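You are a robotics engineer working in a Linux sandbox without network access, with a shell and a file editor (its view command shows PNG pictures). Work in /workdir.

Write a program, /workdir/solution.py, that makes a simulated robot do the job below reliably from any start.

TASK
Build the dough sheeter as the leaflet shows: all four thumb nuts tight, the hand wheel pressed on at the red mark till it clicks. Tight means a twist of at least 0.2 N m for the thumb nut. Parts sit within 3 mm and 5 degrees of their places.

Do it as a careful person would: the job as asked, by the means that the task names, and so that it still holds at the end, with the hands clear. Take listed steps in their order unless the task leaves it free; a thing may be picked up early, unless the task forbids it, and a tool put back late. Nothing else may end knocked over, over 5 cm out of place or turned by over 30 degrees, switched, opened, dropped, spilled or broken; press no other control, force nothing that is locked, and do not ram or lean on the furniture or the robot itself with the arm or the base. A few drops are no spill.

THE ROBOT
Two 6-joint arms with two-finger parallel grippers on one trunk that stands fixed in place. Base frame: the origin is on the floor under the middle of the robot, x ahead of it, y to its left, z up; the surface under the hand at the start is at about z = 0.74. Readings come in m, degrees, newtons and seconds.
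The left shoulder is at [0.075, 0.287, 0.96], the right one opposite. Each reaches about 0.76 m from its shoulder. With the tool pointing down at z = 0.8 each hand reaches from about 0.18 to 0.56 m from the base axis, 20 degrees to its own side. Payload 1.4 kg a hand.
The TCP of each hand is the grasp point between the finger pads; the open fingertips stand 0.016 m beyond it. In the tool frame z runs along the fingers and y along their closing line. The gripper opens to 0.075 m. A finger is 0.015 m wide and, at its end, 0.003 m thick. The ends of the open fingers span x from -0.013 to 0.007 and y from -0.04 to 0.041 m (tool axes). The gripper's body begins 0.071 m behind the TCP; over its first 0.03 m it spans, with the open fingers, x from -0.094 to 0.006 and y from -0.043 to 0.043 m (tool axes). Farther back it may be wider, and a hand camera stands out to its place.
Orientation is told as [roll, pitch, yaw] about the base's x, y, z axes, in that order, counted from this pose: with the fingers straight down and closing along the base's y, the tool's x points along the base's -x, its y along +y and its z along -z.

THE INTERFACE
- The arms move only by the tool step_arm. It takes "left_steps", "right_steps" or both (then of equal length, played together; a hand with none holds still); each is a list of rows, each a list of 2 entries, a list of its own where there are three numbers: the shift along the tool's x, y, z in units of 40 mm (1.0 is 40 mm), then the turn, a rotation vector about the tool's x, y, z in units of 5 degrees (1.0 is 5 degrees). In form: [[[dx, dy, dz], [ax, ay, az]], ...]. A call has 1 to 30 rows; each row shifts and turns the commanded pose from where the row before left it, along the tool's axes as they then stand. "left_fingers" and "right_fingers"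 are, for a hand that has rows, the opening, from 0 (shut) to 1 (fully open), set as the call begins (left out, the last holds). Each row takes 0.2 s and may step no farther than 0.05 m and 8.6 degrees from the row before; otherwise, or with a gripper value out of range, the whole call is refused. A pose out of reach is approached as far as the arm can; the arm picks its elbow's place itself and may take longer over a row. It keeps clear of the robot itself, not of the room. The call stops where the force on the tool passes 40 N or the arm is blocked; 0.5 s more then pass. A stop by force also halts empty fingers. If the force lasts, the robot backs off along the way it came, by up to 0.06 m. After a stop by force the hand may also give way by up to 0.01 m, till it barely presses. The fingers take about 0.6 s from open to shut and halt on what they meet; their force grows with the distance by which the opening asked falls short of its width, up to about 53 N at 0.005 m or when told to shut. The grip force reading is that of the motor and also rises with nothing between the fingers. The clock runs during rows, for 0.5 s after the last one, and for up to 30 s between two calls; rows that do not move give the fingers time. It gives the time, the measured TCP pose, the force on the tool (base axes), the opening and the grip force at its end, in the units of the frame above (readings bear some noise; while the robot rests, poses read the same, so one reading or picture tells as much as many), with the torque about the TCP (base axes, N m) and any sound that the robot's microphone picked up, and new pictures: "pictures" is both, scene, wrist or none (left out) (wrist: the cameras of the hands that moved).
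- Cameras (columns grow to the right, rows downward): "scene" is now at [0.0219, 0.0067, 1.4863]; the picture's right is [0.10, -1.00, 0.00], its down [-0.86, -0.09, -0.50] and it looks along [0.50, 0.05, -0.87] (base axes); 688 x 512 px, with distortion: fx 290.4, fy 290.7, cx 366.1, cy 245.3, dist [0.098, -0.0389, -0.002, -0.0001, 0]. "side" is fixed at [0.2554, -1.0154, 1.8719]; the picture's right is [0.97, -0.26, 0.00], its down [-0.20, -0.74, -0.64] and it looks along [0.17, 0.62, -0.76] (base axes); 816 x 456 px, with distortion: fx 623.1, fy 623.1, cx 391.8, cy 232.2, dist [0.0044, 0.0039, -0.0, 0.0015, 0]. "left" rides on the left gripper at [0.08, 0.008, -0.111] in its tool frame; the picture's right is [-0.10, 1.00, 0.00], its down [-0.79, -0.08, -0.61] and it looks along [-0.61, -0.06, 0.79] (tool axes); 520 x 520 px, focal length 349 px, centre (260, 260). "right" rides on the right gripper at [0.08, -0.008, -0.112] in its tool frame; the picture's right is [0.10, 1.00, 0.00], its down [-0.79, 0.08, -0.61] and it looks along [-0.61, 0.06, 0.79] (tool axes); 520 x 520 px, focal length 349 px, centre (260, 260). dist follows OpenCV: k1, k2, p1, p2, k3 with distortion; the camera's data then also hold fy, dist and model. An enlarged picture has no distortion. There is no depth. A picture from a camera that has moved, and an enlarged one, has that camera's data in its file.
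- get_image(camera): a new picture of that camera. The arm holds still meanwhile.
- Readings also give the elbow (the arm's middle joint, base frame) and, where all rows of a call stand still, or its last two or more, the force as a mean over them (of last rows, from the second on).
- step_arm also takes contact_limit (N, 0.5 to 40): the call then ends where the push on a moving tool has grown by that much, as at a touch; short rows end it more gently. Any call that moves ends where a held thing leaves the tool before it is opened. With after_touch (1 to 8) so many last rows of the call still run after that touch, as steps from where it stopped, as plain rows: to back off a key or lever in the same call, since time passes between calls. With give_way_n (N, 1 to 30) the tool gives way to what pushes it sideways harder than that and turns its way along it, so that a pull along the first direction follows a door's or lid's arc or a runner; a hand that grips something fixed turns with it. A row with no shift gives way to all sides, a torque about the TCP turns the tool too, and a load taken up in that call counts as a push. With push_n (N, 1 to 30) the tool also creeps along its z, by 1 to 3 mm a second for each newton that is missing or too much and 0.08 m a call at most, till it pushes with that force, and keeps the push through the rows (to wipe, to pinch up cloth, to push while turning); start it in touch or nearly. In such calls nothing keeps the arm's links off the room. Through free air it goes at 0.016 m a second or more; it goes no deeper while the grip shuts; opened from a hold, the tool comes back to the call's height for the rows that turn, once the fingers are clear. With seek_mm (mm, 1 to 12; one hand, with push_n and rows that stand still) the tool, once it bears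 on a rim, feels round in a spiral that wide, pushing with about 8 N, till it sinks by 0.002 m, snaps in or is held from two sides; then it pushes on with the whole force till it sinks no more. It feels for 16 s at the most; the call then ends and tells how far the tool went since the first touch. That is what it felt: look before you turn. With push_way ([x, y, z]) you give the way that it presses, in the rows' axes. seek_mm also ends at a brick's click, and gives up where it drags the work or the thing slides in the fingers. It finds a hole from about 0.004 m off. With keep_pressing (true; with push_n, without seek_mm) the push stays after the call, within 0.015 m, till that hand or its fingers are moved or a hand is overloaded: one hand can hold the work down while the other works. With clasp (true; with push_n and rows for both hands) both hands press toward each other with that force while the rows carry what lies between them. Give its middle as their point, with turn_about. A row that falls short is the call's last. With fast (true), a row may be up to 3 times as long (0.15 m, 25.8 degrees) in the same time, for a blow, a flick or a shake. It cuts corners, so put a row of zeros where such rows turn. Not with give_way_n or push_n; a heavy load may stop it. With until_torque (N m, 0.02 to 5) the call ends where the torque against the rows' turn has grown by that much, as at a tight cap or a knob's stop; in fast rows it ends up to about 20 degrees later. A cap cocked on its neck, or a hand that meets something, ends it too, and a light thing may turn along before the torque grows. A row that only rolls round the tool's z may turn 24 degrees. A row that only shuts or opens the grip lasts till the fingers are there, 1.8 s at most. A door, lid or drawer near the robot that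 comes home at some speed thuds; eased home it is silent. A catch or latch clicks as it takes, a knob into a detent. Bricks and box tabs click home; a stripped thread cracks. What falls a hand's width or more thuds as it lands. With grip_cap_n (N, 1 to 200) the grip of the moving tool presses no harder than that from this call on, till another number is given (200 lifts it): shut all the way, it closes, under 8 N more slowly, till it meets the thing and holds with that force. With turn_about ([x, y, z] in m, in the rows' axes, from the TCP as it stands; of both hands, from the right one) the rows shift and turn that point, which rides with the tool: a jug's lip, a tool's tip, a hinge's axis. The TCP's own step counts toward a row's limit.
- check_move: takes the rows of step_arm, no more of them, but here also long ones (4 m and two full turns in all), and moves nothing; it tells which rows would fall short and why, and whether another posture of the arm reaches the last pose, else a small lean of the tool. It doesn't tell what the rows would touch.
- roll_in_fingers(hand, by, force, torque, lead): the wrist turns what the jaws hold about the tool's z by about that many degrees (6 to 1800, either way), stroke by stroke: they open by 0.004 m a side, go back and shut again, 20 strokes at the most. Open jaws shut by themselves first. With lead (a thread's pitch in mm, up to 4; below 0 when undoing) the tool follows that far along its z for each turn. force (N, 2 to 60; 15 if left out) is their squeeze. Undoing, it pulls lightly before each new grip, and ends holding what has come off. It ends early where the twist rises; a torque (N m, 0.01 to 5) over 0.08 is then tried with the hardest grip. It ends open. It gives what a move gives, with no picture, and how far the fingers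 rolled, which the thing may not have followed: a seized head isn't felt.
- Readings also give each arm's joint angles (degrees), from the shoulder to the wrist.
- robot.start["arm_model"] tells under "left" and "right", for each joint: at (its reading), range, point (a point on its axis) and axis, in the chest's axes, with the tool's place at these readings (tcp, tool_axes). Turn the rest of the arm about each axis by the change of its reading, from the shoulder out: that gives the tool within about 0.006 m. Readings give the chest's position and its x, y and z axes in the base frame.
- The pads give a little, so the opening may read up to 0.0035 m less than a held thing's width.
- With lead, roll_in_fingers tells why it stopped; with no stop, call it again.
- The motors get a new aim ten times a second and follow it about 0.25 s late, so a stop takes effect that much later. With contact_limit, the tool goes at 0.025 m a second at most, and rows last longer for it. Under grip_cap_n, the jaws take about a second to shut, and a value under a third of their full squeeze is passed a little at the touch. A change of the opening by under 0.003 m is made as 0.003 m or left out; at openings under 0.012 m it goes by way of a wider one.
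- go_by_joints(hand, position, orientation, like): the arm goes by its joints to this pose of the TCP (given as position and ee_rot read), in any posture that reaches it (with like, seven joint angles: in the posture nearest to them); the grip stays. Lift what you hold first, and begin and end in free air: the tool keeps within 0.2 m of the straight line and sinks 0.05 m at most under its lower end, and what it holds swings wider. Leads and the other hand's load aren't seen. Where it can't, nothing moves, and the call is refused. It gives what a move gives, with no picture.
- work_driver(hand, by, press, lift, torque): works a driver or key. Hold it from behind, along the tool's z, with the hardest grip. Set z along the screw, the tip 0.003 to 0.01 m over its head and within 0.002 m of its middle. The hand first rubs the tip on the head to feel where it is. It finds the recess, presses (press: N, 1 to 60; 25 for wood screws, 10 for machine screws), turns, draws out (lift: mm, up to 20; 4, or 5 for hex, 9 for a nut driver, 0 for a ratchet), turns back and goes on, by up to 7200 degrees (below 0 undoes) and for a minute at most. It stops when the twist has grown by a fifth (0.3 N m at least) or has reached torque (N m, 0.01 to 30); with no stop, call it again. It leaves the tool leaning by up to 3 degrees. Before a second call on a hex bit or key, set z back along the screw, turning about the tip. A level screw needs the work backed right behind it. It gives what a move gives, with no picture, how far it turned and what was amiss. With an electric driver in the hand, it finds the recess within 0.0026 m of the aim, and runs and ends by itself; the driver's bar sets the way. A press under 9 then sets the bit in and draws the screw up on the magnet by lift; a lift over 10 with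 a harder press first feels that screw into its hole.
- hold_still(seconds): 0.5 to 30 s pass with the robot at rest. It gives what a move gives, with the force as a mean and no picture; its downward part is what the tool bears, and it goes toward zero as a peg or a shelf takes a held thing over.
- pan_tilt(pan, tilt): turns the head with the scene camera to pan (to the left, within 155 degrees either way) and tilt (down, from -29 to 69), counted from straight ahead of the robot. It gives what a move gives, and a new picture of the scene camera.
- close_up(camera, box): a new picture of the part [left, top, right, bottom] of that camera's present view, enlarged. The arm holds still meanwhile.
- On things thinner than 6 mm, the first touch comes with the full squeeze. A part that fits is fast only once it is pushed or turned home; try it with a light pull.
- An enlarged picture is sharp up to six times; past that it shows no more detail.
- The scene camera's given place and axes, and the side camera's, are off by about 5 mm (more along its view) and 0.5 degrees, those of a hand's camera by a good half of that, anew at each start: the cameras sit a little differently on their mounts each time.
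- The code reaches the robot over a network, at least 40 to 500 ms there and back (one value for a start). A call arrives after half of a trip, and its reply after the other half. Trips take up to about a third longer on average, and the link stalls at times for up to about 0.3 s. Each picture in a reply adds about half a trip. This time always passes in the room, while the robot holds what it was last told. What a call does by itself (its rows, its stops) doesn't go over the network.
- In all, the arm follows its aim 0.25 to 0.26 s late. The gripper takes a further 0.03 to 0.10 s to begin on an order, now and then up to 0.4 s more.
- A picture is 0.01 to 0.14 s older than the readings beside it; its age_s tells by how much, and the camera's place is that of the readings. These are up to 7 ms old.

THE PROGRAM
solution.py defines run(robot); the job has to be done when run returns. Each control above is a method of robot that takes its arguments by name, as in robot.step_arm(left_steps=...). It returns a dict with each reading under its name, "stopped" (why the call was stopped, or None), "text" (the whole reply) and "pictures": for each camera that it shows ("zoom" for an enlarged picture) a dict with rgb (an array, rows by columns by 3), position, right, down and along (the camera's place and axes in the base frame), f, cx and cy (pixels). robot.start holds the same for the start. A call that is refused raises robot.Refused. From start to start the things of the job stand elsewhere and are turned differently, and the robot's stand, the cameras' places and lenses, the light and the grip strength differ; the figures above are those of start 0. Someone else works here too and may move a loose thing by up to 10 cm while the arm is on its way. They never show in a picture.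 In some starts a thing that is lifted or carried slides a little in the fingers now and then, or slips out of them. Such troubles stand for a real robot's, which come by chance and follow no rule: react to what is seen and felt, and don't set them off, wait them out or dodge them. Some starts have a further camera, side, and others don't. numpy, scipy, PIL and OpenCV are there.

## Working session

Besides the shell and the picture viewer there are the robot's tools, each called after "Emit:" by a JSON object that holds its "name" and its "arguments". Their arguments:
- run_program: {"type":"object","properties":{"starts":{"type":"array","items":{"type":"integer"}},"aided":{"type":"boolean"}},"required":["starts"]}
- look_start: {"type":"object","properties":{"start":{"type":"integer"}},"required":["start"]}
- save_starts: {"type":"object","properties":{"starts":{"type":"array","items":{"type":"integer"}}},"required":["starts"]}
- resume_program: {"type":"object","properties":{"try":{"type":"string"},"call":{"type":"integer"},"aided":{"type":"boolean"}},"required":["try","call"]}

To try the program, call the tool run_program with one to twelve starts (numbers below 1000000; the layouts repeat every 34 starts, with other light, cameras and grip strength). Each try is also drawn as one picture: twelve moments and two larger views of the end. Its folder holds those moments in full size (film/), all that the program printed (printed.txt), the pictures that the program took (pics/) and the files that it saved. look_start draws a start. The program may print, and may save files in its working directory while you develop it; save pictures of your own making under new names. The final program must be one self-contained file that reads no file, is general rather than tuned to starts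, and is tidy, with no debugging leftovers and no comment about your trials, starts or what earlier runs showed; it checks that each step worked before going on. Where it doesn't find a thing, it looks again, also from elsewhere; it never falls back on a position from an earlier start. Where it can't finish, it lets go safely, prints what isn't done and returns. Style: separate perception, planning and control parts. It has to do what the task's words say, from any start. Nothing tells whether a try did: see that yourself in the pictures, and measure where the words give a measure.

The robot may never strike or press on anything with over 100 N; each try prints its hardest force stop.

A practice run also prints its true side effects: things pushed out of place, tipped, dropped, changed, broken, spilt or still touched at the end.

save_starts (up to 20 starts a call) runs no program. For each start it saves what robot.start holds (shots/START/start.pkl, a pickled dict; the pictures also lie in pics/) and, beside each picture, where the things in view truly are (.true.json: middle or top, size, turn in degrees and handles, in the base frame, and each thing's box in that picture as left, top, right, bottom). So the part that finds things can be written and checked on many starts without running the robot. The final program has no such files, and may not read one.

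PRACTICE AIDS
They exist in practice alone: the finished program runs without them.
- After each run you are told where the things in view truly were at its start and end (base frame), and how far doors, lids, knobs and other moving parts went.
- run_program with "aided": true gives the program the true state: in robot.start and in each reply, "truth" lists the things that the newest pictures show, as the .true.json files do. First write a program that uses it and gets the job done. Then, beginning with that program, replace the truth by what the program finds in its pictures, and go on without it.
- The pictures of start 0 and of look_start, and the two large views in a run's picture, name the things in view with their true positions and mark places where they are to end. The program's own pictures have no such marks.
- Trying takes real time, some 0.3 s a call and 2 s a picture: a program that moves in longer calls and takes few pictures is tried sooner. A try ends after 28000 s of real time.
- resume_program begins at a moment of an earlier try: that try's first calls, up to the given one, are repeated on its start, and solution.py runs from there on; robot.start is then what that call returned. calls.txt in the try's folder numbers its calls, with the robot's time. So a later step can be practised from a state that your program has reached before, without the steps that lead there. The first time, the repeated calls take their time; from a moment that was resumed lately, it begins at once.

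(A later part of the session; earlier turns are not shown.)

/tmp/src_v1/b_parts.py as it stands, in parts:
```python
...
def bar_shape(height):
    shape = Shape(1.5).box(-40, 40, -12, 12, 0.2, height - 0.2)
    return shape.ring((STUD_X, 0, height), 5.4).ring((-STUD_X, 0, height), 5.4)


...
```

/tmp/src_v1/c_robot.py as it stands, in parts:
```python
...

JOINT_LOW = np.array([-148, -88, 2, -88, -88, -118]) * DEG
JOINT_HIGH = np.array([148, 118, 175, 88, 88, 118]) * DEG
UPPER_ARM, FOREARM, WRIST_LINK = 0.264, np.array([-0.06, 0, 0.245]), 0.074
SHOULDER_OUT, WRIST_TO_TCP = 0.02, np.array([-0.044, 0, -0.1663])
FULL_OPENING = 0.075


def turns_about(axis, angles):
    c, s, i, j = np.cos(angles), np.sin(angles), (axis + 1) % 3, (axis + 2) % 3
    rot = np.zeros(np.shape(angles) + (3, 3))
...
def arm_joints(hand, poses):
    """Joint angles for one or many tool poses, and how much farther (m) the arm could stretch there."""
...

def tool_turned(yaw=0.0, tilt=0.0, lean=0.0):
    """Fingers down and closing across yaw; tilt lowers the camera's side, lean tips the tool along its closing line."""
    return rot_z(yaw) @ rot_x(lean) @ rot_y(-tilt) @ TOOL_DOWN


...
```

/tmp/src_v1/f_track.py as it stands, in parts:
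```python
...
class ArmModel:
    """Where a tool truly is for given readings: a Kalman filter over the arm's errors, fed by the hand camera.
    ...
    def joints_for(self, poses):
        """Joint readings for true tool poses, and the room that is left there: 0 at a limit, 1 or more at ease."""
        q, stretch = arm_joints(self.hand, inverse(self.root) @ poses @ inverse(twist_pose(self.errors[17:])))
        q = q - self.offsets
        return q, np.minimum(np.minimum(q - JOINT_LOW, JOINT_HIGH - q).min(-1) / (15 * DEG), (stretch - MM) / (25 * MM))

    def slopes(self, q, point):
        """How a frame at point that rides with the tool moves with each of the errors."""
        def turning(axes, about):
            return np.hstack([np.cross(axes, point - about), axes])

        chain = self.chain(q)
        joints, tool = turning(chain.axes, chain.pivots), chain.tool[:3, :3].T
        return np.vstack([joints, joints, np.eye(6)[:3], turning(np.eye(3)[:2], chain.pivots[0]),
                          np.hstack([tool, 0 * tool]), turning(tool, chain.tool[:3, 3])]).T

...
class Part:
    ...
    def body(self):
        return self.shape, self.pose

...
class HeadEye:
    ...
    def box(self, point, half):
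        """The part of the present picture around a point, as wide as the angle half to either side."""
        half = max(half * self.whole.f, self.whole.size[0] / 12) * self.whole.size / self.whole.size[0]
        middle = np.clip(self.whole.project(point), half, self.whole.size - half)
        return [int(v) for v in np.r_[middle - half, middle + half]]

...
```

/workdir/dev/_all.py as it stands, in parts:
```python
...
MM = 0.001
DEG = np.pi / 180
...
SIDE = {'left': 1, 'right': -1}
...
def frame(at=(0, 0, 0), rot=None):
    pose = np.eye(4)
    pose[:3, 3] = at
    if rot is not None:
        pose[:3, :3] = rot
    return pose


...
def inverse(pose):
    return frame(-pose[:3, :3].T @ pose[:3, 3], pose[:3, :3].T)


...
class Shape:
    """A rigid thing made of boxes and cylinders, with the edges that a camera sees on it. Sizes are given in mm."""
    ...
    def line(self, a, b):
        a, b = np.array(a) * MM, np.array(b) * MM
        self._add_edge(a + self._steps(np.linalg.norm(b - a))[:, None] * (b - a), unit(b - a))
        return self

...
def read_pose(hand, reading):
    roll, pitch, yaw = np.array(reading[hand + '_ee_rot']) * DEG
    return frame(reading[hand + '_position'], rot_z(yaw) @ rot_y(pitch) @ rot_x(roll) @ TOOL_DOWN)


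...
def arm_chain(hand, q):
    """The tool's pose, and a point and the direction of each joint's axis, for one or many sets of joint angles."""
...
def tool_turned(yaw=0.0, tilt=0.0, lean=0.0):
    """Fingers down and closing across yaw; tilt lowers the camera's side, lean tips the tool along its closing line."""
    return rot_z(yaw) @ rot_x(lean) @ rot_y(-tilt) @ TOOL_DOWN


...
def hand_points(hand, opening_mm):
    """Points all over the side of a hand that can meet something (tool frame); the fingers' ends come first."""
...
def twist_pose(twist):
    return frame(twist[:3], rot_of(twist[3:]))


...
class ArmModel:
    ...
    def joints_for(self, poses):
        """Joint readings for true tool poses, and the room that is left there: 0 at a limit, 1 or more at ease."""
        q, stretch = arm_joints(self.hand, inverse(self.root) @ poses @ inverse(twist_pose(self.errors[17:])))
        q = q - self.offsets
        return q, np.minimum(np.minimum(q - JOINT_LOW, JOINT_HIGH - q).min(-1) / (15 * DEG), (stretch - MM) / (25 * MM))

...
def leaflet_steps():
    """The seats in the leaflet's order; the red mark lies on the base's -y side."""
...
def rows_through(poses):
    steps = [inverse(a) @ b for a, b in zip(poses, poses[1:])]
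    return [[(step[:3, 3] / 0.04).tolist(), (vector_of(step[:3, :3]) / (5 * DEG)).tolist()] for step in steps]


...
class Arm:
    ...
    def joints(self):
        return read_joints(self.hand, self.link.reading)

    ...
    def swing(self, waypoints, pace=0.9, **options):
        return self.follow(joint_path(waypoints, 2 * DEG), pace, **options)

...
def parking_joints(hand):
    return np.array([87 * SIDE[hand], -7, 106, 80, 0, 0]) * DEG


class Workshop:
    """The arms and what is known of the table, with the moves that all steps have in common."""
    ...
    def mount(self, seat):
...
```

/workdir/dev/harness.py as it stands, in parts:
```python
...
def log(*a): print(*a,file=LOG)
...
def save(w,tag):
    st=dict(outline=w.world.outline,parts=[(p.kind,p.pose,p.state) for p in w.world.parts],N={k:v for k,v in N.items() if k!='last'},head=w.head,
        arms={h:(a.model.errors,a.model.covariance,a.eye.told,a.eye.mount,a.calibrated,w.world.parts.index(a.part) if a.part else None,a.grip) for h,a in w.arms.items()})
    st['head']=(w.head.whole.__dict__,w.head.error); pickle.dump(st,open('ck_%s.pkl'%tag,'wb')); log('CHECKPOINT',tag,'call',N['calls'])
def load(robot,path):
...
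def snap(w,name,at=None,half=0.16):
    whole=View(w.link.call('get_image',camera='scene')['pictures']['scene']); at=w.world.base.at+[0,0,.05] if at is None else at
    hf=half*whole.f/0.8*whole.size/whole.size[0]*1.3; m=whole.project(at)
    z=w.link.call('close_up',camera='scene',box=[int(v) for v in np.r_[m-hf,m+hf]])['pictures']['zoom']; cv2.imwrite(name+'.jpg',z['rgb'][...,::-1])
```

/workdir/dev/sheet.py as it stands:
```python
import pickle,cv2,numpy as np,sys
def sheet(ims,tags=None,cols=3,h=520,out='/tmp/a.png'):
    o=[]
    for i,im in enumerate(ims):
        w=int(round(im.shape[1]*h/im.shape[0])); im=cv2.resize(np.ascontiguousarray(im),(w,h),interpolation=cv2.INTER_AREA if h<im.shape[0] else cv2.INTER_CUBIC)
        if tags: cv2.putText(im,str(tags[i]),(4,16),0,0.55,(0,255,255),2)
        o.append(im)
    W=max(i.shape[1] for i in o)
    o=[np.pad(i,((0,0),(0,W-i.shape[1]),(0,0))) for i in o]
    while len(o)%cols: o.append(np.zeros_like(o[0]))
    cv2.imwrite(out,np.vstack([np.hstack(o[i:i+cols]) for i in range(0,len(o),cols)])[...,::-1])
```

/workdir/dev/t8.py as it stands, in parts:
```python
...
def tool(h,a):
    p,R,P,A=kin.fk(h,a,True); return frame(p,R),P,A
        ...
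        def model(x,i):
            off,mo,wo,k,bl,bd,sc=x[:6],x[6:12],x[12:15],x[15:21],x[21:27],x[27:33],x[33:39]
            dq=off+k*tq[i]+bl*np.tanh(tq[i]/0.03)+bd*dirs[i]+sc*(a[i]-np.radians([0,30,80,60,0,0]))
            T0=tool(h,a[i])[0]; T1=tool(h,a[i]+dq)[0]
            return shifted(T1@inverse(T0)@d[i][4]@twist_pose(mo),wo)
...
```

View /tmp/a.png

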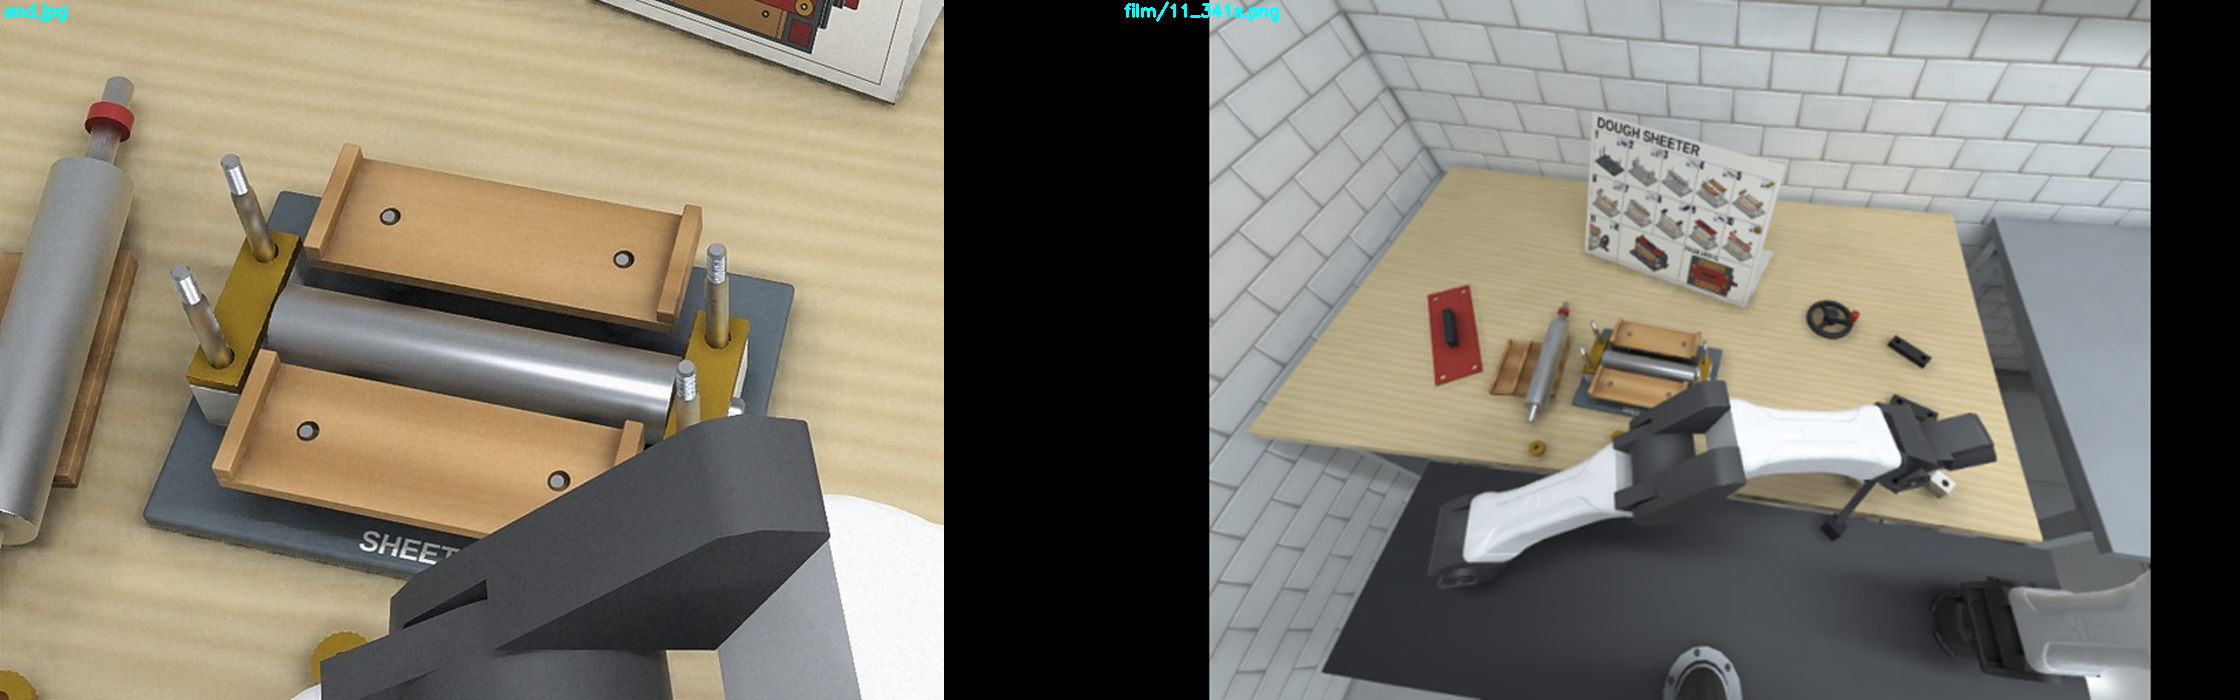

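```bash
cd /workdir; cat > solution.py <<'E'
import sys
sys.path.insert(0,'/workdir/dev')
from harness import *
def run(robot):
    w=Workshop(robot)
    for a in w.arms.values():
        q=a.joints.copy(); q[1]-=12*DEG; q[3]=min(q[3]+12*DEG,85*DEG)
        a.swing([a.joints,q,parking_joints(a.hand)])
    a=w.arms['left']; a.swing([a.joints,np.array([0,10,80,80,0,0])*DEG])
    rng=np.random.default_rng(0); out=[]
    while len(out)<500:
        p=frame((rng.uniform(0.15,0.5),rng.uniform(-0.45,0.6),rng.uniform(0.75,0.95)),tool_turned(rng.uniform(-3.14,3.14),rng.uniform(-30,45)*DEG,rng.uniform(-20,20)*DEG*(rng.random()<.3)))
        q,room=a.model.joints_for(p)
        if room<0.05: continue
        if q[0]>-45*DEG and rng.random()<0.6: continue
        Q=np.linspace(a.joints,q,25)[1:]
        r=robot.check_move(left_steps=rows_through([read_pose('left',w.link.reading),*arm_chain('left',Q).tool]))
        out.append((Q,r))
    pickle.dump(out,open('probe.pkl','wb'))
E
```

```text
(no output)
```

Emit:
{"name": "run_program", "arguments": {"starts": [0]}}

```text
start 0: the program ran to its end; ended at 174 s after 503 calls; force stops 0; side effects: none; picture: runs/013_start0/film.png
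truly, at the start (base frame, m): sheeter base middle [0.45, 0.02, 0.804], turned -90.0 degrees; bearing block middle [0.327, -0.244, 0.758], turned -8.0 degrees; bearing block middle [0.329, -0.348, 0.758], turned 65.0 degrees; bearing block middle [0.512, -0.445, 0.758], turned -31.0 degrees; bearing block middle [0.478, -0.251, 0.758], turned 11.0 degrees; gap spacer middle [0.717, -0.374, 0.744], turned -79.0 degrees; clamp bar middle [0.329, -0.482, 0.748], turned -32.0 degrees; dough board middle [0.606, 0.082, 0.749], turned 86.0 degrees; gap spacer middle [0.431, -0.144, 0.744], turned 94.0 degrees; clamp bar middle [0.444, -0.384, 0.748], turned -174.0 degrees; dough board middle [0.629, -0.11, 0.749], turned -90.0 degrees; plain roller middle [0.416, 0.286, 0.766], turned -90.0 degrees; drive roller middle [0.431, 0.209, 0.766], turned -90.0 degrees; roller guard middle [0.407, 0.492, 0.754], turned -143.0 degrees; thumb nut middle [0.304, 0.126, 0.747], turned -1.0 degrees; thumb nut middle [0.303, 0.017, 0.747], turned 62.0 degrees
truly, at the end (base frame, m): sheeter base middle [0.45, 0.02, 0.804], turned -90.0 degrees; bearing block middle [0.327, -0.244, 0.758], turned -8.0 degrees; bearing block middle [0.329, -0.348, 0.758], turned 65.0 degrees; bearing block middle [0.512, -0.445, 0.758], turned -31.0 degrees; bearing block middle [0.478, -0.251, 0.758], turned 11.0 degrees; gap spacer middle [0.717, -0.374, 0.744], turned -79.0 degrees; clamp bar middle [0.329, -0.482, 0.748], turned -32.0 degrees; dough board middle [0.606, 0.082, 0.749], turned 86.0 degrees; gap spacer middle [0.431, -0.144, 0.744], turned 94.0 degrees; clamp bar middle [0.444, -0.384, 0.748], turned -174.0 degrees; dough board middle [0.629, -0.11, 0.749], turned -90.0 degrees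; plain roller middle [0.416, 0.286, 0.766], turned -90.0 degrees; drive roller middle [0.431, 0.209, 0.766], turned -90.0 degrees; roller guard middle [0.407, 0.492, 0.754], turned -143.0 degrees; thumb nut middle [0.304, 0.126, 0.747], turned -1.0 degrees; thumb nut middle [0.303, 0.017, 0.747], turned 62.0 degrees
```

```bash
cd /workdir; cat > /tmp/an.py <<'E'
import sys; sys.path.insert(0,'/workdir/dev')
from core import *
import re
out=pickle.load(open('/workdir/runs/013_start0/probe.pkl','rb'))
C=collections.Counter(re.sub(r'[\d.]+','#',r['text'])[:150] for Q,r in out)
for k,v in C.most_common(12): print(v,repr(k))
print([r for Q,r in out if 'body' in r['text']][0])
E
python3 /tmp/an.py | cut -c1-900
```

```text
422 'every row is in reach'
22 "left hand would fall short: row # (row #: the arm would meet the robot's body; short by # m and # degrees; no clear posture reaches the last pose from"
20 "left hand would fall short: row #, # (row #: the arm would meet the robot's body; short by # m and # degrees; no clear posture reaches the last pose f"
14 "left hand would fall short: row #, #, # (row #: the arm would meet the robot's body; short by # m and # degrees; no clear posture reaches the last pos"
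9 "left hand would fall short: row #, #, #, # (row #: the arm would meet the robot's body; short by # m and # degrees; no clear posture reaches the last "
6 "left hand would fall short: row #, #, #, #, # (row #: the arm would meet the robot's body; short by # m and # degrees; no clear posture reaches the la"
2 "left hand would fall short: row #, #, #, #, #, #, # (row #: the arm would meet the robot's body; short by # m and # degrees; no clear posture reaches "
2 "left hand would fall short: row #, #, #, #, #, # (row #: the arm would meet the robot's body; short by # m and # degrees; no clear posture reaches the"
1 "left hand would fall short: row #, #, #, #, #, #, #, #, #, # (row #: the arm would meet the robot's body; short by # m and # degrees; no clear posture"
1 'left hand would fall short: row # (row #: the arm would meet the other arm; short by # m and # degrees; no clear posture reaches the last pose from he'
1 "left hand would fall short: row #, #, #, #, #, #, #, #, # (row #: the arm would meet the robot's body; short by # m and # degrees; no clear posture re"
{'stopped': None, 'text': "left hand would fall short: row 21, 22, 23, 24 (row 21: the arm would meet the robot's body; short by 0.004 m and 1.0 degrees; no clear posture reaches the last pose from here)", 'left hand would fall short': "row 21, 22, 23, 24 (row 21: the arm would meet the robot's body; short by 0.004 m and 1.0 degrees; no clear posture reaches the last pose from here)", 'pictures': {}}
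```

```bash
cd /workdir; cat > /tmp/an.py <<'E'
import sys; sys.path.insert(0,'/workdir/dev')
from core import *
import re
out=pickle.load(open('/workdir/runs/013_start0/probe.pkl','rb'))
good,bad=[],[]
for Q,r in out:
    m=re.search(r"\(row (\d+): the arm would meet the (\w+)",r['text'])
    if m:
        k=int(m[1])-1; good+=list(Q[:k]); 
        if m[2]=='robot': bad.append(Q[k])
        else: print('other arm',Q[k]/DEG)
    else: good+=list(Q)
good,bad=np.array(good),np.array(bad)
def feats(q):
    c=arm_chain('left',q); P=c.pivots
    def seg(a,b):
        t=np.linspace(0,1,21)[:,None,None]; p=a+(b-a)*t; d=np.hypot(p[...,0],p[...,1]); k=d.argmin(0); i=np.arange(len(a)); return d[k,i],p[k,i]
    H=hand_points('left',75); p=H@c.tool[:,:3,:3].transpose(0,2,1)+c.tool[:,None,:3,3]; d=np.hypot(p[...,0],p[...,1]); k=d.argmin(1); i=np.arange(len(q))
    return seg(P[:,1],P[:,2]),seg(P[:,2],P[:,3]),seg(P[:,3],P[:,4]),(d[i,k],p[i,k])
F=feats(bad)
for i in np.argsort(bad[:,0])[::2]: print((bad[i]/DEG).round().astype(int),*[(int(d[i]*1e3),(p[i]*1e3).astype(int).tolist()) for d,p in F])
G=feats(good); print([d.min() for d,p in G])
pickle.dump((good,bad),open('/tmp/gb.pkl','wb'))
E
python3 /tmp/an.py | cut -c1-200
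```

```text
other arm [-82.6425  64.3201  28.664   74.021   -8.5474  97.788 ]
[-92  25 110  57 -27  64] (177, [55, 168, 1199]) (49, [49, -3, 1094]) (57, [48, -31, 996]) (22, [22, 5, 914])
[-79  26 112  38 -16  99] (189, [86, 168, 1197]) (118, [116, 24, 1099]) (133, [128, -37, 1057]) (98, [98, -1, 905])
[-76  44  83  45 -43 -53] (150, [109, 104, 1151]) (131, [126, 36, 1122]) (205, [165, -121, 1054]) (116, [95, -66, 869])
[-75  28 108  44 -20  72] (188, [97, 161, 1193]) (135, [130, 37, 1113]) (159, [152, -45, 1060]) (112, [111, -12, 876])
[-73  66  45  50  -7 -17] (143, [134, 50, 1069]) (143, [138, 38, 1067]) (280, [206, -189, 1038]) (180, [143, -109, 876])
[-72  37  81  54  10  52] (173, [115, 129, 1170]) (149, [142, 48, 1148]) (217, [191, -102, 1107]) (160, [131, -92, 935])
[-71  73  26  61  29  52] (155, [145, 54, 1033]) (155, [149, 42, 1037]) (303, [232, -194, 1058]) (264, [186, -187, 884])
[ -70    4  127   57  -25 -108] (274, [73, 264, 1223]) (159, [150, 52, 1109]) (159, [149, 54, 1094]) (46, [45, 6, 931])
[-70  64  50  69  20 100] (159, [148, 58, 1075]) (159, [148, 58, 1075]) (288, [232, -170, 954]) (186, [138, -124, 868])
[-69  28 114  17 -17 -35] (197, [111, 163, 1192]) (161, [152, 52, 1097]) (181, [180, -21, 1035]) (93, [93, 5, 861])
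[-69  44  91  40  -1  -6] (173, [133, 111, 1150]) (164, [152, 60, 1118]) (229, [210, -90, 1020]) (143, [142, 13, 890])
[-68  32 106  41   0 100] (192, [119, 151, 1184]) (166, [154, 64, 1121]) (201, [196, -43, 1044]) (136, [136, 3, 876])
[-67 -35 150  61 -11 106] (289, [67, 281, 960]) (220, [105, 194, 1129]) (217, [107, 188, 1056]) (148, [86, 120, 957])
[-65  37  98  58  -9  -5] (194, [137, 137, 1169]) (183, [165, 78, 1130]) (226, [223, -41, 966]) (146, [146, -2, 879])
[-63  14 129  32 -13  75] (246, [97, 226, 1216]) (190, [169, 86, 1089]) (194, [187, 51, 1057]) (147, [139, 47, 904])
[ -62   34  109   34    5 -105] (205, [138, 151, 1178]) (193, [170, 91, 1122]) (230, [229, -19, 1017]) (144, [143, -19, 838])
[-62  55  71  80  39 113] (195, [172, 91, 1110]) (195, [172, 91, 1110]) (281, [267, -85, 946]) (149, [144, -37, 916])
[-61  51  97  61  -6  11] (197, [169, 102, 1125]) (197, [173, 94, 1116]) (241, [239, -24, 884]) (160, [154, 45, 810])
[-60  11 130  36   2  50] (257, [95, 238, 1219]) (201, [175, 99, 1096]) (205, [195, 64, 1066]) (123, [120, 28, 885])
[-59  10 145  19 -14 -60] (261, [93, 244, 1220]) (205, [175, 106, 1025]) (205, [176, 105, 1006]) (102, [53, 87, 869])
[-58  12 130  36   2  56] (257, [100, 237, 1218]) (211, [180, 111, 1101]) (218, [206, 69, 1063]) (137, [131, 39, 881])
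[-56   8 129  42  -3 -86] (267, [92, 251, 1221]) (217, [180, 120, 1116]) (224, [210, 77, 1081]) (77, [76, 16, 957])
[-54  -7 156   9 -12 -25] (292, [71, 283, 960]) (228, [158, 165, 1044]) (225, [174, 142, 976]) (167, [141, 90, 871])
[-52 -24 140  47   3   2] (293, [72, 284, 960]) (236, [157, 176, 1149]) (233, [171, 158, 1078]) (164, [130, 99, 974])
[-51  19 114  66   2  -5] (251, [128, 216, 1209]) (236, [183, 149, 1158]) (259, [251, 67, 1013]) (169, [146, 84, 928])
[-48 -21 157  30  -6  84] (294, [73, 285, 960]) (248, [153, 195, 1071]) (246, [165, 182, 999]) (202, [134, 150, 927])
[-48 -11 154   6  24  52] (294, [73, 285, 960]) (246, [171, 177, 1060]) (245, [182, 164, 1031]) (136, [124, 56, 929])
[-47   8 150  21 -16  74] (275, [99, 257, 1221]) (248, [179, 170, 1057]) (249, [200, 149, 1016]) (207, [152, 140, 862])
[-44   0 155  23 -27  90] (295, [74, 286, 960]) (258, [177, 188, 1048]) (259, [189, 177, 1029]) (228, [170, 152, 943])
[-28 -19 167   7   0   0] (300, [77, 290, 960]) (292, [138, 257, 1061]) (293, [162, 245, 1034]) (235, [153, 178, 863])
[ -6 -12 147  50  -5  44] (304, [32, 302, 1179]) (304, [35, 302, 1211]) (365, [233, 281, 1014]) (299, [210, 212, 916])
[ -5 -49 138  66  -4  -6] (303, [20, 303, 1012]) (303, [27, 302, 1172]) (320, [125, 294, 1197]) (276, [150, 231, 1025])
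[  6  -4 157  30 -18 -92] (306, [61, 300, 1223]) (306, [61, 300, 1223]) (388, [223, 318, 959]) (288, [215, 192, 873])
[ 20   0 160  24  22 -72] (316, [78, 306, 1223]) (316, [78, 306, 1223]) (408, [205, 352, 940]) (274, [190, 197, 941])
[ 25 -41 147  64  17 -94] (249, [-79, 236, 1159]) (249, [-79, 236, 1159]) (372, [149, 341, 1148]) (290, [203, 207, 1071])
[ 38 -13 160  17  16  10] (277, [28, 275, 1217]) (277, [28, 275, 1217]) (424, [173, 387, 1043]) (338, [88, 326, 887])
[ 39 -27 158  52  47  71] (236, [-18, 235, 1194]) (236, [-18, 235, 1194]) (407, [154, 377, 1007]) (309, [130, 280, 914])
[ 56   7 137  53  18 -36] (324, [71, 316, 960]) (356, [90, 344, 1221]) (517, [183, 484, 985]) (372, [175, 328, 992])
[ 66  -6 149  34  18 -83] (299, [57, 294, 1222]) (299, [57, 294, 1222]) (492, [136, 473, 1063]) (427, [176, 389, 913])
[np.float64(0.1064416063878081), np.float64(0.06803676680489883), np.float64(0.07214284800619634), np.float64(0.003809622283648666)]
```

```bash
cd /workdir; cat > /tmp/an2.py <<'E'
import sys; sys.path.insert(0,'/workdir/dev')
from core import *
good,bad=pickle.load(open('/tmp/gb.pkl','rb'))
import matplotlib
E
python3 /tmp/an2.py 2>&1 | tail -1; cat > /tmp/an2.py <<'E'
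import sys; sys.path.insert(0,'/workdir/dev')
from core import *
good,bad=pickle.load(open('/tmp/gb.pkl','rb'))
def pts(q):
    c=arm_chain('left',q); P=c.pivots
    T=lambda p: c.tool[:,:3,:3]@(np.array(p)*MM)+c.tool[:,:3,3]
    return dict(elbow=P[:,2],fore=(P[:,2]+P[:,3])/2,knuckle=P[:,3],centre=P[:,4],body=T((-44,0,-85)),tcp=T((0,0,0)),cam=T((84,8,-116)))
G,B=pts(good),pts(bad)
im=np.full((2*420,7*300,3),255,np.uint8)
for i,k in enumerate(G):
    for P,col,r in((G[k],(170,170,170),1),(B[k],(0,0,255),3)):
        for p in P:
            if -0.05<p[0]<0.33:
                cv2.circle(im,(int(i*300+(p[0]+0.05)*780),int(420-(p[1]+0.15)*700)),r,col,-1) if -0.15<p[1]<0.45 else 0
                if abs(p[1])<0.15: cv2.circle(im,(int(i*300+(p[0]+0.05)*780),int(840-(p[2]-0.72)*700)),r,col,-1)
    cv2.putText(im,k,(i*300+5,15),0,0.6,(0,0,0))
    for x in(0,0.1,0.2): cv2.line(im,(int(i*300+(x+0.05)*780),0),(int(i*300+(x+0.05)*780),840),(0,200,0))
for y in(0,0.3): cv2.line(im,(0,int(420-(y+.15)*700)),(2100,int(420-(y+.15)*700)),(0,200,0))
for z in(0.8,1.0): cv2.line(im,(0,int(840-(z-.72)*700)),(2100,int(840-(z-.72)*700)),(200,200,0))
cv2.imwrite('/tmp/a.png',im)
E
python3 /tmp/an2.py
```

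```text
ModuleNotFoundError: No module named 'matplotlib'
```

View /tmp/a.png

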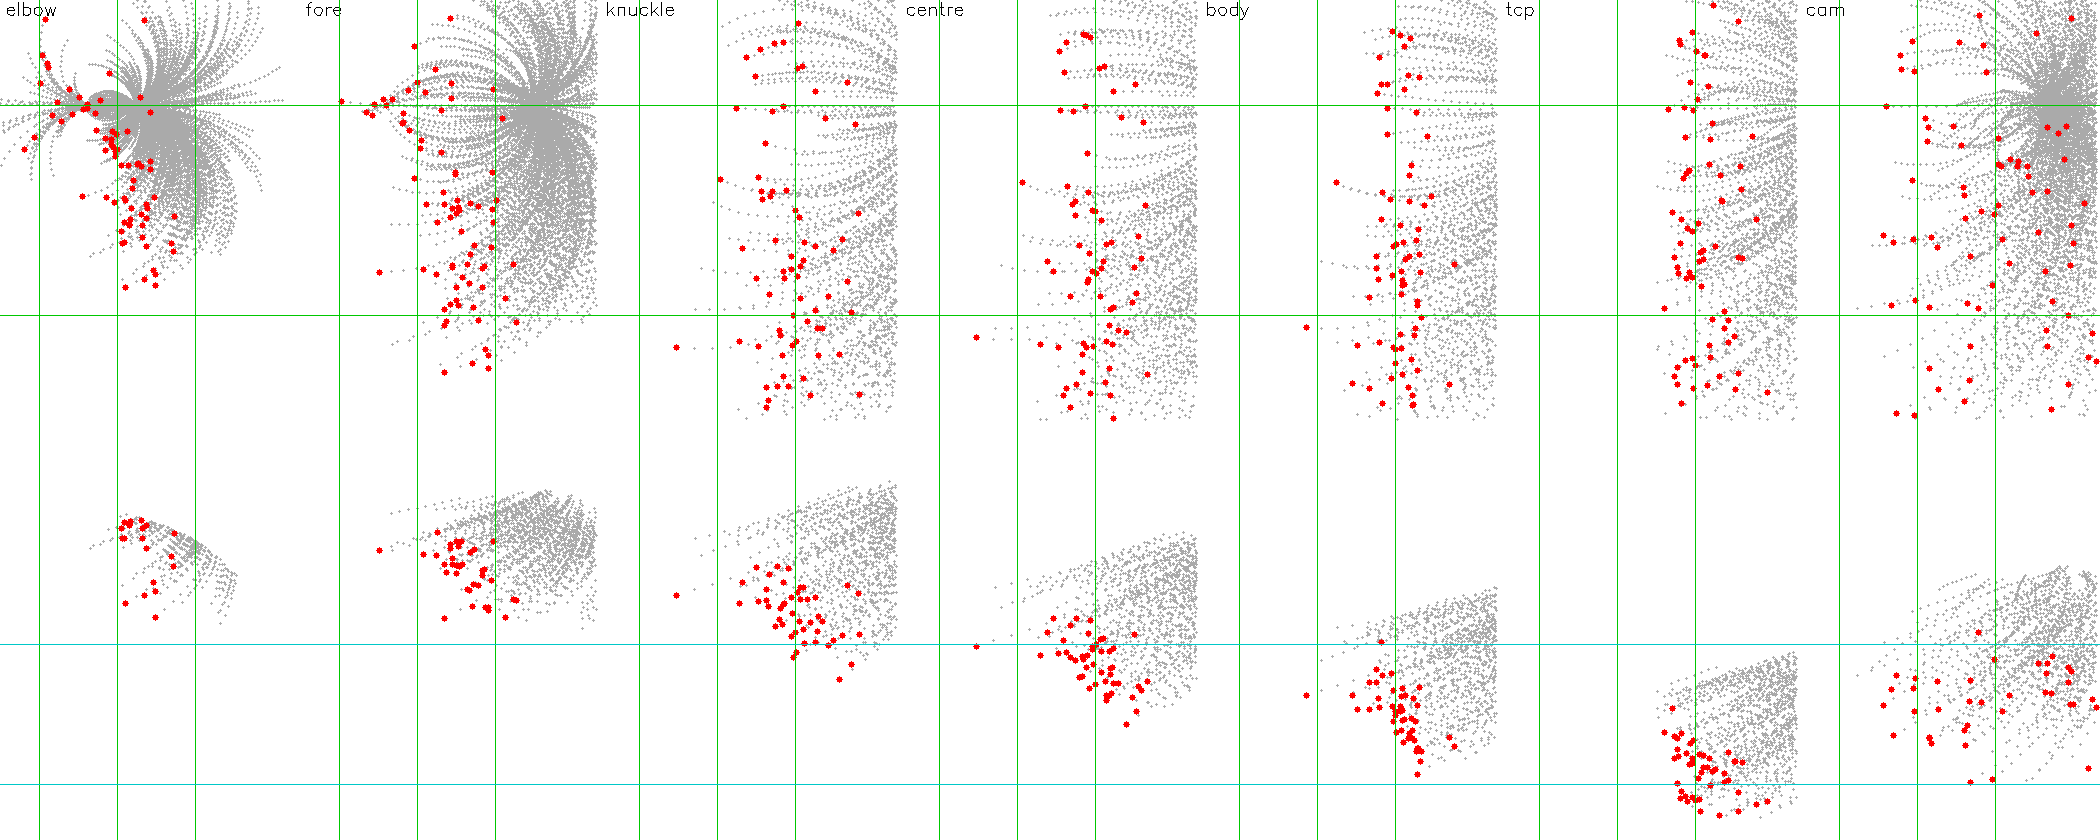

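```bash
cd /workdir; cat > /tmp/an3.py <<'E'
import sys; sys.path.insert(0,'/workdir/dev')
from core import *
from scipy.optimize import differential_evolution
good,bad=pickle.load(open('/tmp/gb.pkl','rb'))
def pts(q):
    c=arm_chain('left',q); P=c.pivots
    T=lambda p: c.tool[:,:3,:3]@(np.array(p)*MM)+c.tool[:,:3,3]
    return np.stack([P[:,2],(P[:,2]+P[:,3])/2,P[:,3],P[:,4],T((-44,0,-85)),T((0,0,0)),T((84,8,-116))],1)
G,B=pts(good),pts(bad); G=G[G[:,:6,0].min(1)<0.2]; G=G[(G[:,1:6,0].min(1)<0.26)]; print(len(G))
def d(P,x):
    X,Z,Y=0.15,x[0],x[1]
    q=np.stack([P[...,0]-X,np.abs(P[...,1])-Y,P[...,2]-Z],-1)
    return (np.linalg.norm(np.maximum(q,0),axis=-1)+np.minimum(q.max(-1),0)-x[2:]).min(1)
def loss(x): return np.logaddexp(0,d(B,x)/0.004).sum()*6+np.logaddexp(0,-d(G,x)/0.004).sum()
r=differential_evolution(loss,[(0.85,1.05),(0.1,0.45)]+[(-0.15,0.15)]*7,seed=0,maxiter=150,popsize=10); x=r.x
print(x,r.fun); db,dg=d(B,x),d(G,x); print(np.sort(db)[-12:],np.sort(dg)[:10],(dg<0).sum(),(dg<0.015).sum())
for i in np.argsort(-db)[:6]: print((bad[i]/DEG).round(),B[i].round(2).tolist())
E
python3 /tmp/an3.py
```

```text
6201
[ 0.8695  0.4215 -0.0071 -0.0806  0.0606  0.1009  0.0789  0.0527  0.0126] 498.8824091242169
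[-0.0005 -0.0002  0.0007  0.001   0.0012  0.0014  0.0015  0.0041  0.0308  0.0377  0.0431  0.0465] [-0.0327 -0.0284 -0.0267 -0.0267 -0.024  -0.022  -0.0205 -0.0193 -0.0193 -0.0177] 65 197
[ -5. -49. 138.  66.  -4.  -6.] [[-0.12, 0.31, 1.13], [0.0, 0.3, 1.17], [0.13, 0.29, 1.2], [0.16, 0.29, 1.13], [0.19, 0.3, 1.06], [0.19, 0.3, 0.96], [0.06, 0.3, 1.03]]
[ 25. -41. 147.  64.  17. -94.] [[-0.08, 0.24, 1.16], [0.04, 0.29, 1.15], [0.15, 0.34, 1.15], [0.16, 0.35, 1.08], [0.18, 0.33, 1.0], [0.22, 0.27, 0.93], [0.22, 0.22, 1.07]]
[ -5. -38. 141.  75. -19.  84.] [[-0.08, 0.31, 1.17], [0.05, 0.3, 1.17], [0.17, 0.29, 1.17], [0.17, 0.29, 1.1], [0.18, 0.32, 1.02], [0.18, 0.39, 0.95], [0.18, 0.43, 1.09]]
[ 41. -40. 141.  52.   6.  10.] [[-0.05, 0.2, 1.16], [0.04, 0.29, 1.17], [0.14, 0.37, 1.17], [0.16, 0.39, 1.11], [0.2, 0.41, 1.03], [0.2, 0.4, 0.94], [0.08, 0.35, 1.0]]
[-50. -21. 138.  56. -12.   1.] [[0.01, 0.36, 1.21], [0.09, 0.26, 1.18], [0.17, 0.17, 1.15], [0.17, 0.16, 1.08], [0.19, 0.16, 1.0], [0.19, 0.2, 0.91], [0.11, 0.27, 1.01]]
[-71.  73.  26.  61.  29.  52.] [[0.15, 0.04, 1.04], [0.19, -0.08, 1.05], [0.23, -0.19, 1.06], [0.24, -0.22, 0.99], [0.21, -0.26, 0.92], [0.2, -0.27, 0.83], [0.29, -0.16, 0.87]]
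```

```bash
cd /workdir; python3 - <<'E'
p='src/c_robot.py'; s=open(p).read()
s=s.replace('''def tool_turned(''','''def body_clearance(poses):
    """How far a hand at these tool poses stays from the robot's own body."""
    points = poses[..., None, :3, 3] + np.einsum('...ij,kj->...ki', poses[..., :3, :3], HAND_BALLS[:, :3])
    outside = np.maximum(np.stack([points[..., 0], np.abs(points[..., 1]), points[..., 2]], -1) - BODY_CORNER, 0)
    return (np.linalg.norm(outside, axis=-1) - HAND_BALLS[:, 3]).min(-1)


def tool_turned(''')
s=s.replace('''FULL_OPENING = 0.075
''','''FULL_OPENING = 0.075
INWARD_SWING = 68 * DEG
BODY_CORNER = np.array([0.15, 0.42, 0.87])
HAND_BALLS = np.array([(0, 0, 0, 53), (-44, 0, -85, 80), (-44, 0, -166, 102)]) * MM
''')
s=s.replace("JOINT_LOW = np.array([-148, -88, 2,","JOINT_LOW = np.array([-148, -40, 2,").replace("[148, 118, 175,","[148, 118, 168,")
open(p,'w').write(s)
p='src/f_track.py'; s=open(p).read()
a=s.index("        q, stretch = arm_joints("); b=s.index("    def slopes(self, q, point)")
s=s[:a]+'''        poses = inverse(self.root) @ poses @ inverse(twist_pose(self.errors[17:]))
        q, stretch = arm_joints(self.hand, poses)
        q = q - self.offsets
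        angle = np.minimum(np.minimum(q - JOINT_LOW, JOINT_HIGH - q).min(-1), INWARD_SWING + SIDE[self.hand] * q[..., 0])
        return q, np.minimum.reduce([angle / (15 * DEG), (stretch - MM) / (25 * MM), (body_clearance(poses) - 6 * MM) / (20 * MM)])

'''+s[b:]
open(p,'w').write(s)
p='src/b_parts.py'; s=open(p).read()
s=s.replace("Shape(1.5).box(-40, 40, -12, 12, 0.2, height - 0.2)","Shape(1.5).box(-39.8, 39.8, -11.8, 11.8, 0.25, height - 0.25)")
open(p,'w').write(s)
E
cat > /tmp/an4.py <<'E'
import sys; sys.path.insert(0,'/workdir/dev')
from core import *
good,bad=pickle.load(open('/tmp/gb.pkl','rb')); m=ArmModel('left')
rb=m.joints_for(arm_chain('left',bad).tool)[1]; rg=m.joints_for(arm_chain('left',good).tool)[1]
print(np.sort(rb)[-8:],(rg<0.12).mean()); print(bad[np.argsort(-rb)[:4]]/DEG)
E
python3 /tmp/an4.py; cd dev; python3 p1.py 0 1 2 3 11 12
```

```text
[-0.2661 -0.2392 -0.1304 -0.093  -0.0636  0.0198  0.1626  0.9338] 0.019942294636795654
[[-47.6414  23.1949 132.0653  12.364   -4.8107 -20.9172]
 [ -4.9206 -37.5604 141.0126  74.9824 -19.4657  84.4898]
 [ 40.7053 -39.703  141.1543  52.278    6.3932  10.1497]
 [ 24.5756 -40.9535 147.2633  64.4927  17.2885 -94.1313]]
0 [0.45 0.02] blo:R2.3v23 blo:R1.5v21 pla:L0.3 boa:L*L1.9 boa:R*R1.6 spa:R2.3v17 spa:R3.5v18 blo:R0.9v0 blo:R0.2v1 dri:L0.1 cla:R2.1v12 cla:R1.4v12 gua:L0.2 nut:L1.6 nut:R1.6 6s
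1 [0.46 0.12] blo:L1.5v21 blo:R1.9v28 pla:L0.3 boa:L*L1.6 boa:R*L1.6 spa:RL1.1v16 spa:R1.3v16 blo:L0.7 blo:R0.5 dri:L0.1 cla:RL1.3v12 cla:R1.5v12 gua:L0.4 nut:L1.6 nut:L1.6 nut:L1.7 nut:L1.6 whe:R1.3 11s
2 [0.45 0.22] blo:L1.5v21 blo:L1.6v21 pla:L0.3 boa:L2.1 boa:L*L1.6 spa:L1.1v16 spa:NONE(0.73,-0.04,P) blo:RL0.3 blo:R1.0 dri:L0.1 cla:L1.7v11 cla:L2.2v12 gua:L0.4 nut:L1.6 nut:L1.6 nut:L1.7 nut:L1.6 whe:R0.7 8s
3 [0.48 0.07] blo:RL1.5v21 blo:R1.7v21 pla:L0.7 boa:R*L1.5v0 boa:L*L1.6 spa:L1.3v16 spa:R1.3v16 blo:RL0.3 blo:R1.2 dri:L0.2 cla:RL1.4v12 cla:R1.5v12 gua:L0.4 nut:L1.6 nut:L1.8 11s
11 [0.4  0.18] blo:L1.5v21 blo:L1.5v21 pla:L0.7 boa:L1.3v0 boa:L1.7v0 spa:L1.5v17 spa:R1.4v16 blo:RL0.3 blo:R0.5 dri:L0.1 cla:RL1.3v12 cla:R1.6v12 gua:L0.1 nut:L1.6 nut:L1.8 nut:L1.8 nut:L1.8 whe:R0.7 6s
12 [0.44 0.12] blo:L1.5v21 blo:L1.6v21 pla:L0.3 boa:L*L0.9v0 boa:L*L1.7 spa:L1.3v16 spa:R1.3v16 blo:RL0.3 blo:R0.4 dri:L0.1 cla:RL1.3v12 cla:R1.5v12 gua:L0.5 nut:L1.6 nut:L1.6 nut:L1.7 nut:L1.7 whe:R0.5 6s
```

```bash
cd /workdir; cat > dev/mk.sh <<'E'
#!/bin/bash
# mk.sh RUN CK END : resume script
R=$(ls -d /workdir/runs/$1* | tail -1)
cat > /workdir/solution.py <<F
import sys
sys.path.insert(0,'/workdir/dev')
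from harness import *
def run(robot):
    w=load(robot,'$R/ck_$2.pkl')
    try:
        for i,st in list(enumerate(leaflet_steps()))[$2:$3]:
            save(w,i); w.mount(st)
        save(w,i+1)
    except Setback as e: print('setback',i,e)
    snap(w,'end')
F
echo $(basename $R) $(grep "CHECKPOINT $2 " $R/log.txt | head -1)
E
chmod +x dev/mk.sh; dev/mk.sh 012_start11 7 13
```

```text
012_start11 CHECKPOINT 7 call 198
```

Emit:
{"name": "resume_program", "arguments": {"try": "012_start11", "call": 198, "aided": true}}

```text
start 11: the program ran to its end; ended at 652 s after 212 calls; force stops 0; side effects: none; picture: runs/014_start11/film.png
truly, at the start (base frame, m): sheeter base middle [0.398, 0.169, 0.804], turned -94.0 degrees; bearing block middle [0.357, -0.041, 0.758], turned -142.0 degrees; bearing block middle [0.273, -0.241, 0.758], turned -122.0 degrees; bearing block middle [0.333, -0.136, 0.758], turned -79.0 degrees; bearing block middle [0.275, -0.335, 0.758], turned 142.0 degrees; gap spacer middle [0.382, -0.228, 0.744], turned 96.0 degrees; clamp bar middle [0.528, -0.347, 0.748], turned 144.0 degrees; dough board middle [0.55, 0.235, 0.749], turned -90.0 degrees; gap spacer middle [0.434, -0.112, 0.744], turned -92.0 degrees; clamp bar middle [0.396, -0.338, 0.748], turned -21.0 degrees; dough board middle [0.55, 0.025, 0.749], turned -90.0 degrees; plain roller middle [0.383, 0.447, 0.766], turned -85.0 degrees; drive roller middle [0.404, 0.371, 0.766], turned -85.0 degrees; roller guard middle [0.451, 0.597, 0.754], turned -150.0 degrees; thumb nut middle [0.229, 0.336, 0.747], turned 165.0 degrees; thumb nut middle [0.265, 0.2, 0.747], turned -74.0 degrees
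truly, at the end (base frame, m): sheeter base middle [0.398, 0.169, 0.804], turned -94.0 degrees; bearing block middle [0.405, 0.274, 0.77], turned -95.0 degrees; bearing block middle [0.406, 0.274, 0.814], turned -94.0 degrees; bearing block middle [0.39, 0.065, 0.77], turned -94.0 degrees; bearing block middle [0.39, 0.064, 0.814], turned 86.0 degrees; gap spacer middle [0.39, 0.064, 0.792], turned 85.0 degrees; clamp bar middle [0.39, 0.064, 0.84], turned 86.0 degrees; dough board middle [0.454, 0.164, 0.801], turned 86.0 degrees; gap spacer middle [0.406, 0.273, 0.792], turned -94.0 degrees; clamp bar middle [0.406, 0.274, 0.84], turned -94.0 degrees; dough board middle [0.342, 0.173, 0.801], turned -94.0 degrees; plain roller middle [0.398, 0.168, 0.78], turned 176.0 degrees; drive roller middle [0.396, 0.153, 0.824], turned 176.0 degrees; roller guard middle [0.398, 0.168, 0.862], turned 86.0 degrees; thumb nut middle [0.229, 0.336, 0.747], turned 165.0 degrees; thumb nut middle [0.265, 0.2, 0.747], turned -74.0 degrees
stuck roller guard [-0.0493 -0.3503 -0.413 ]
```

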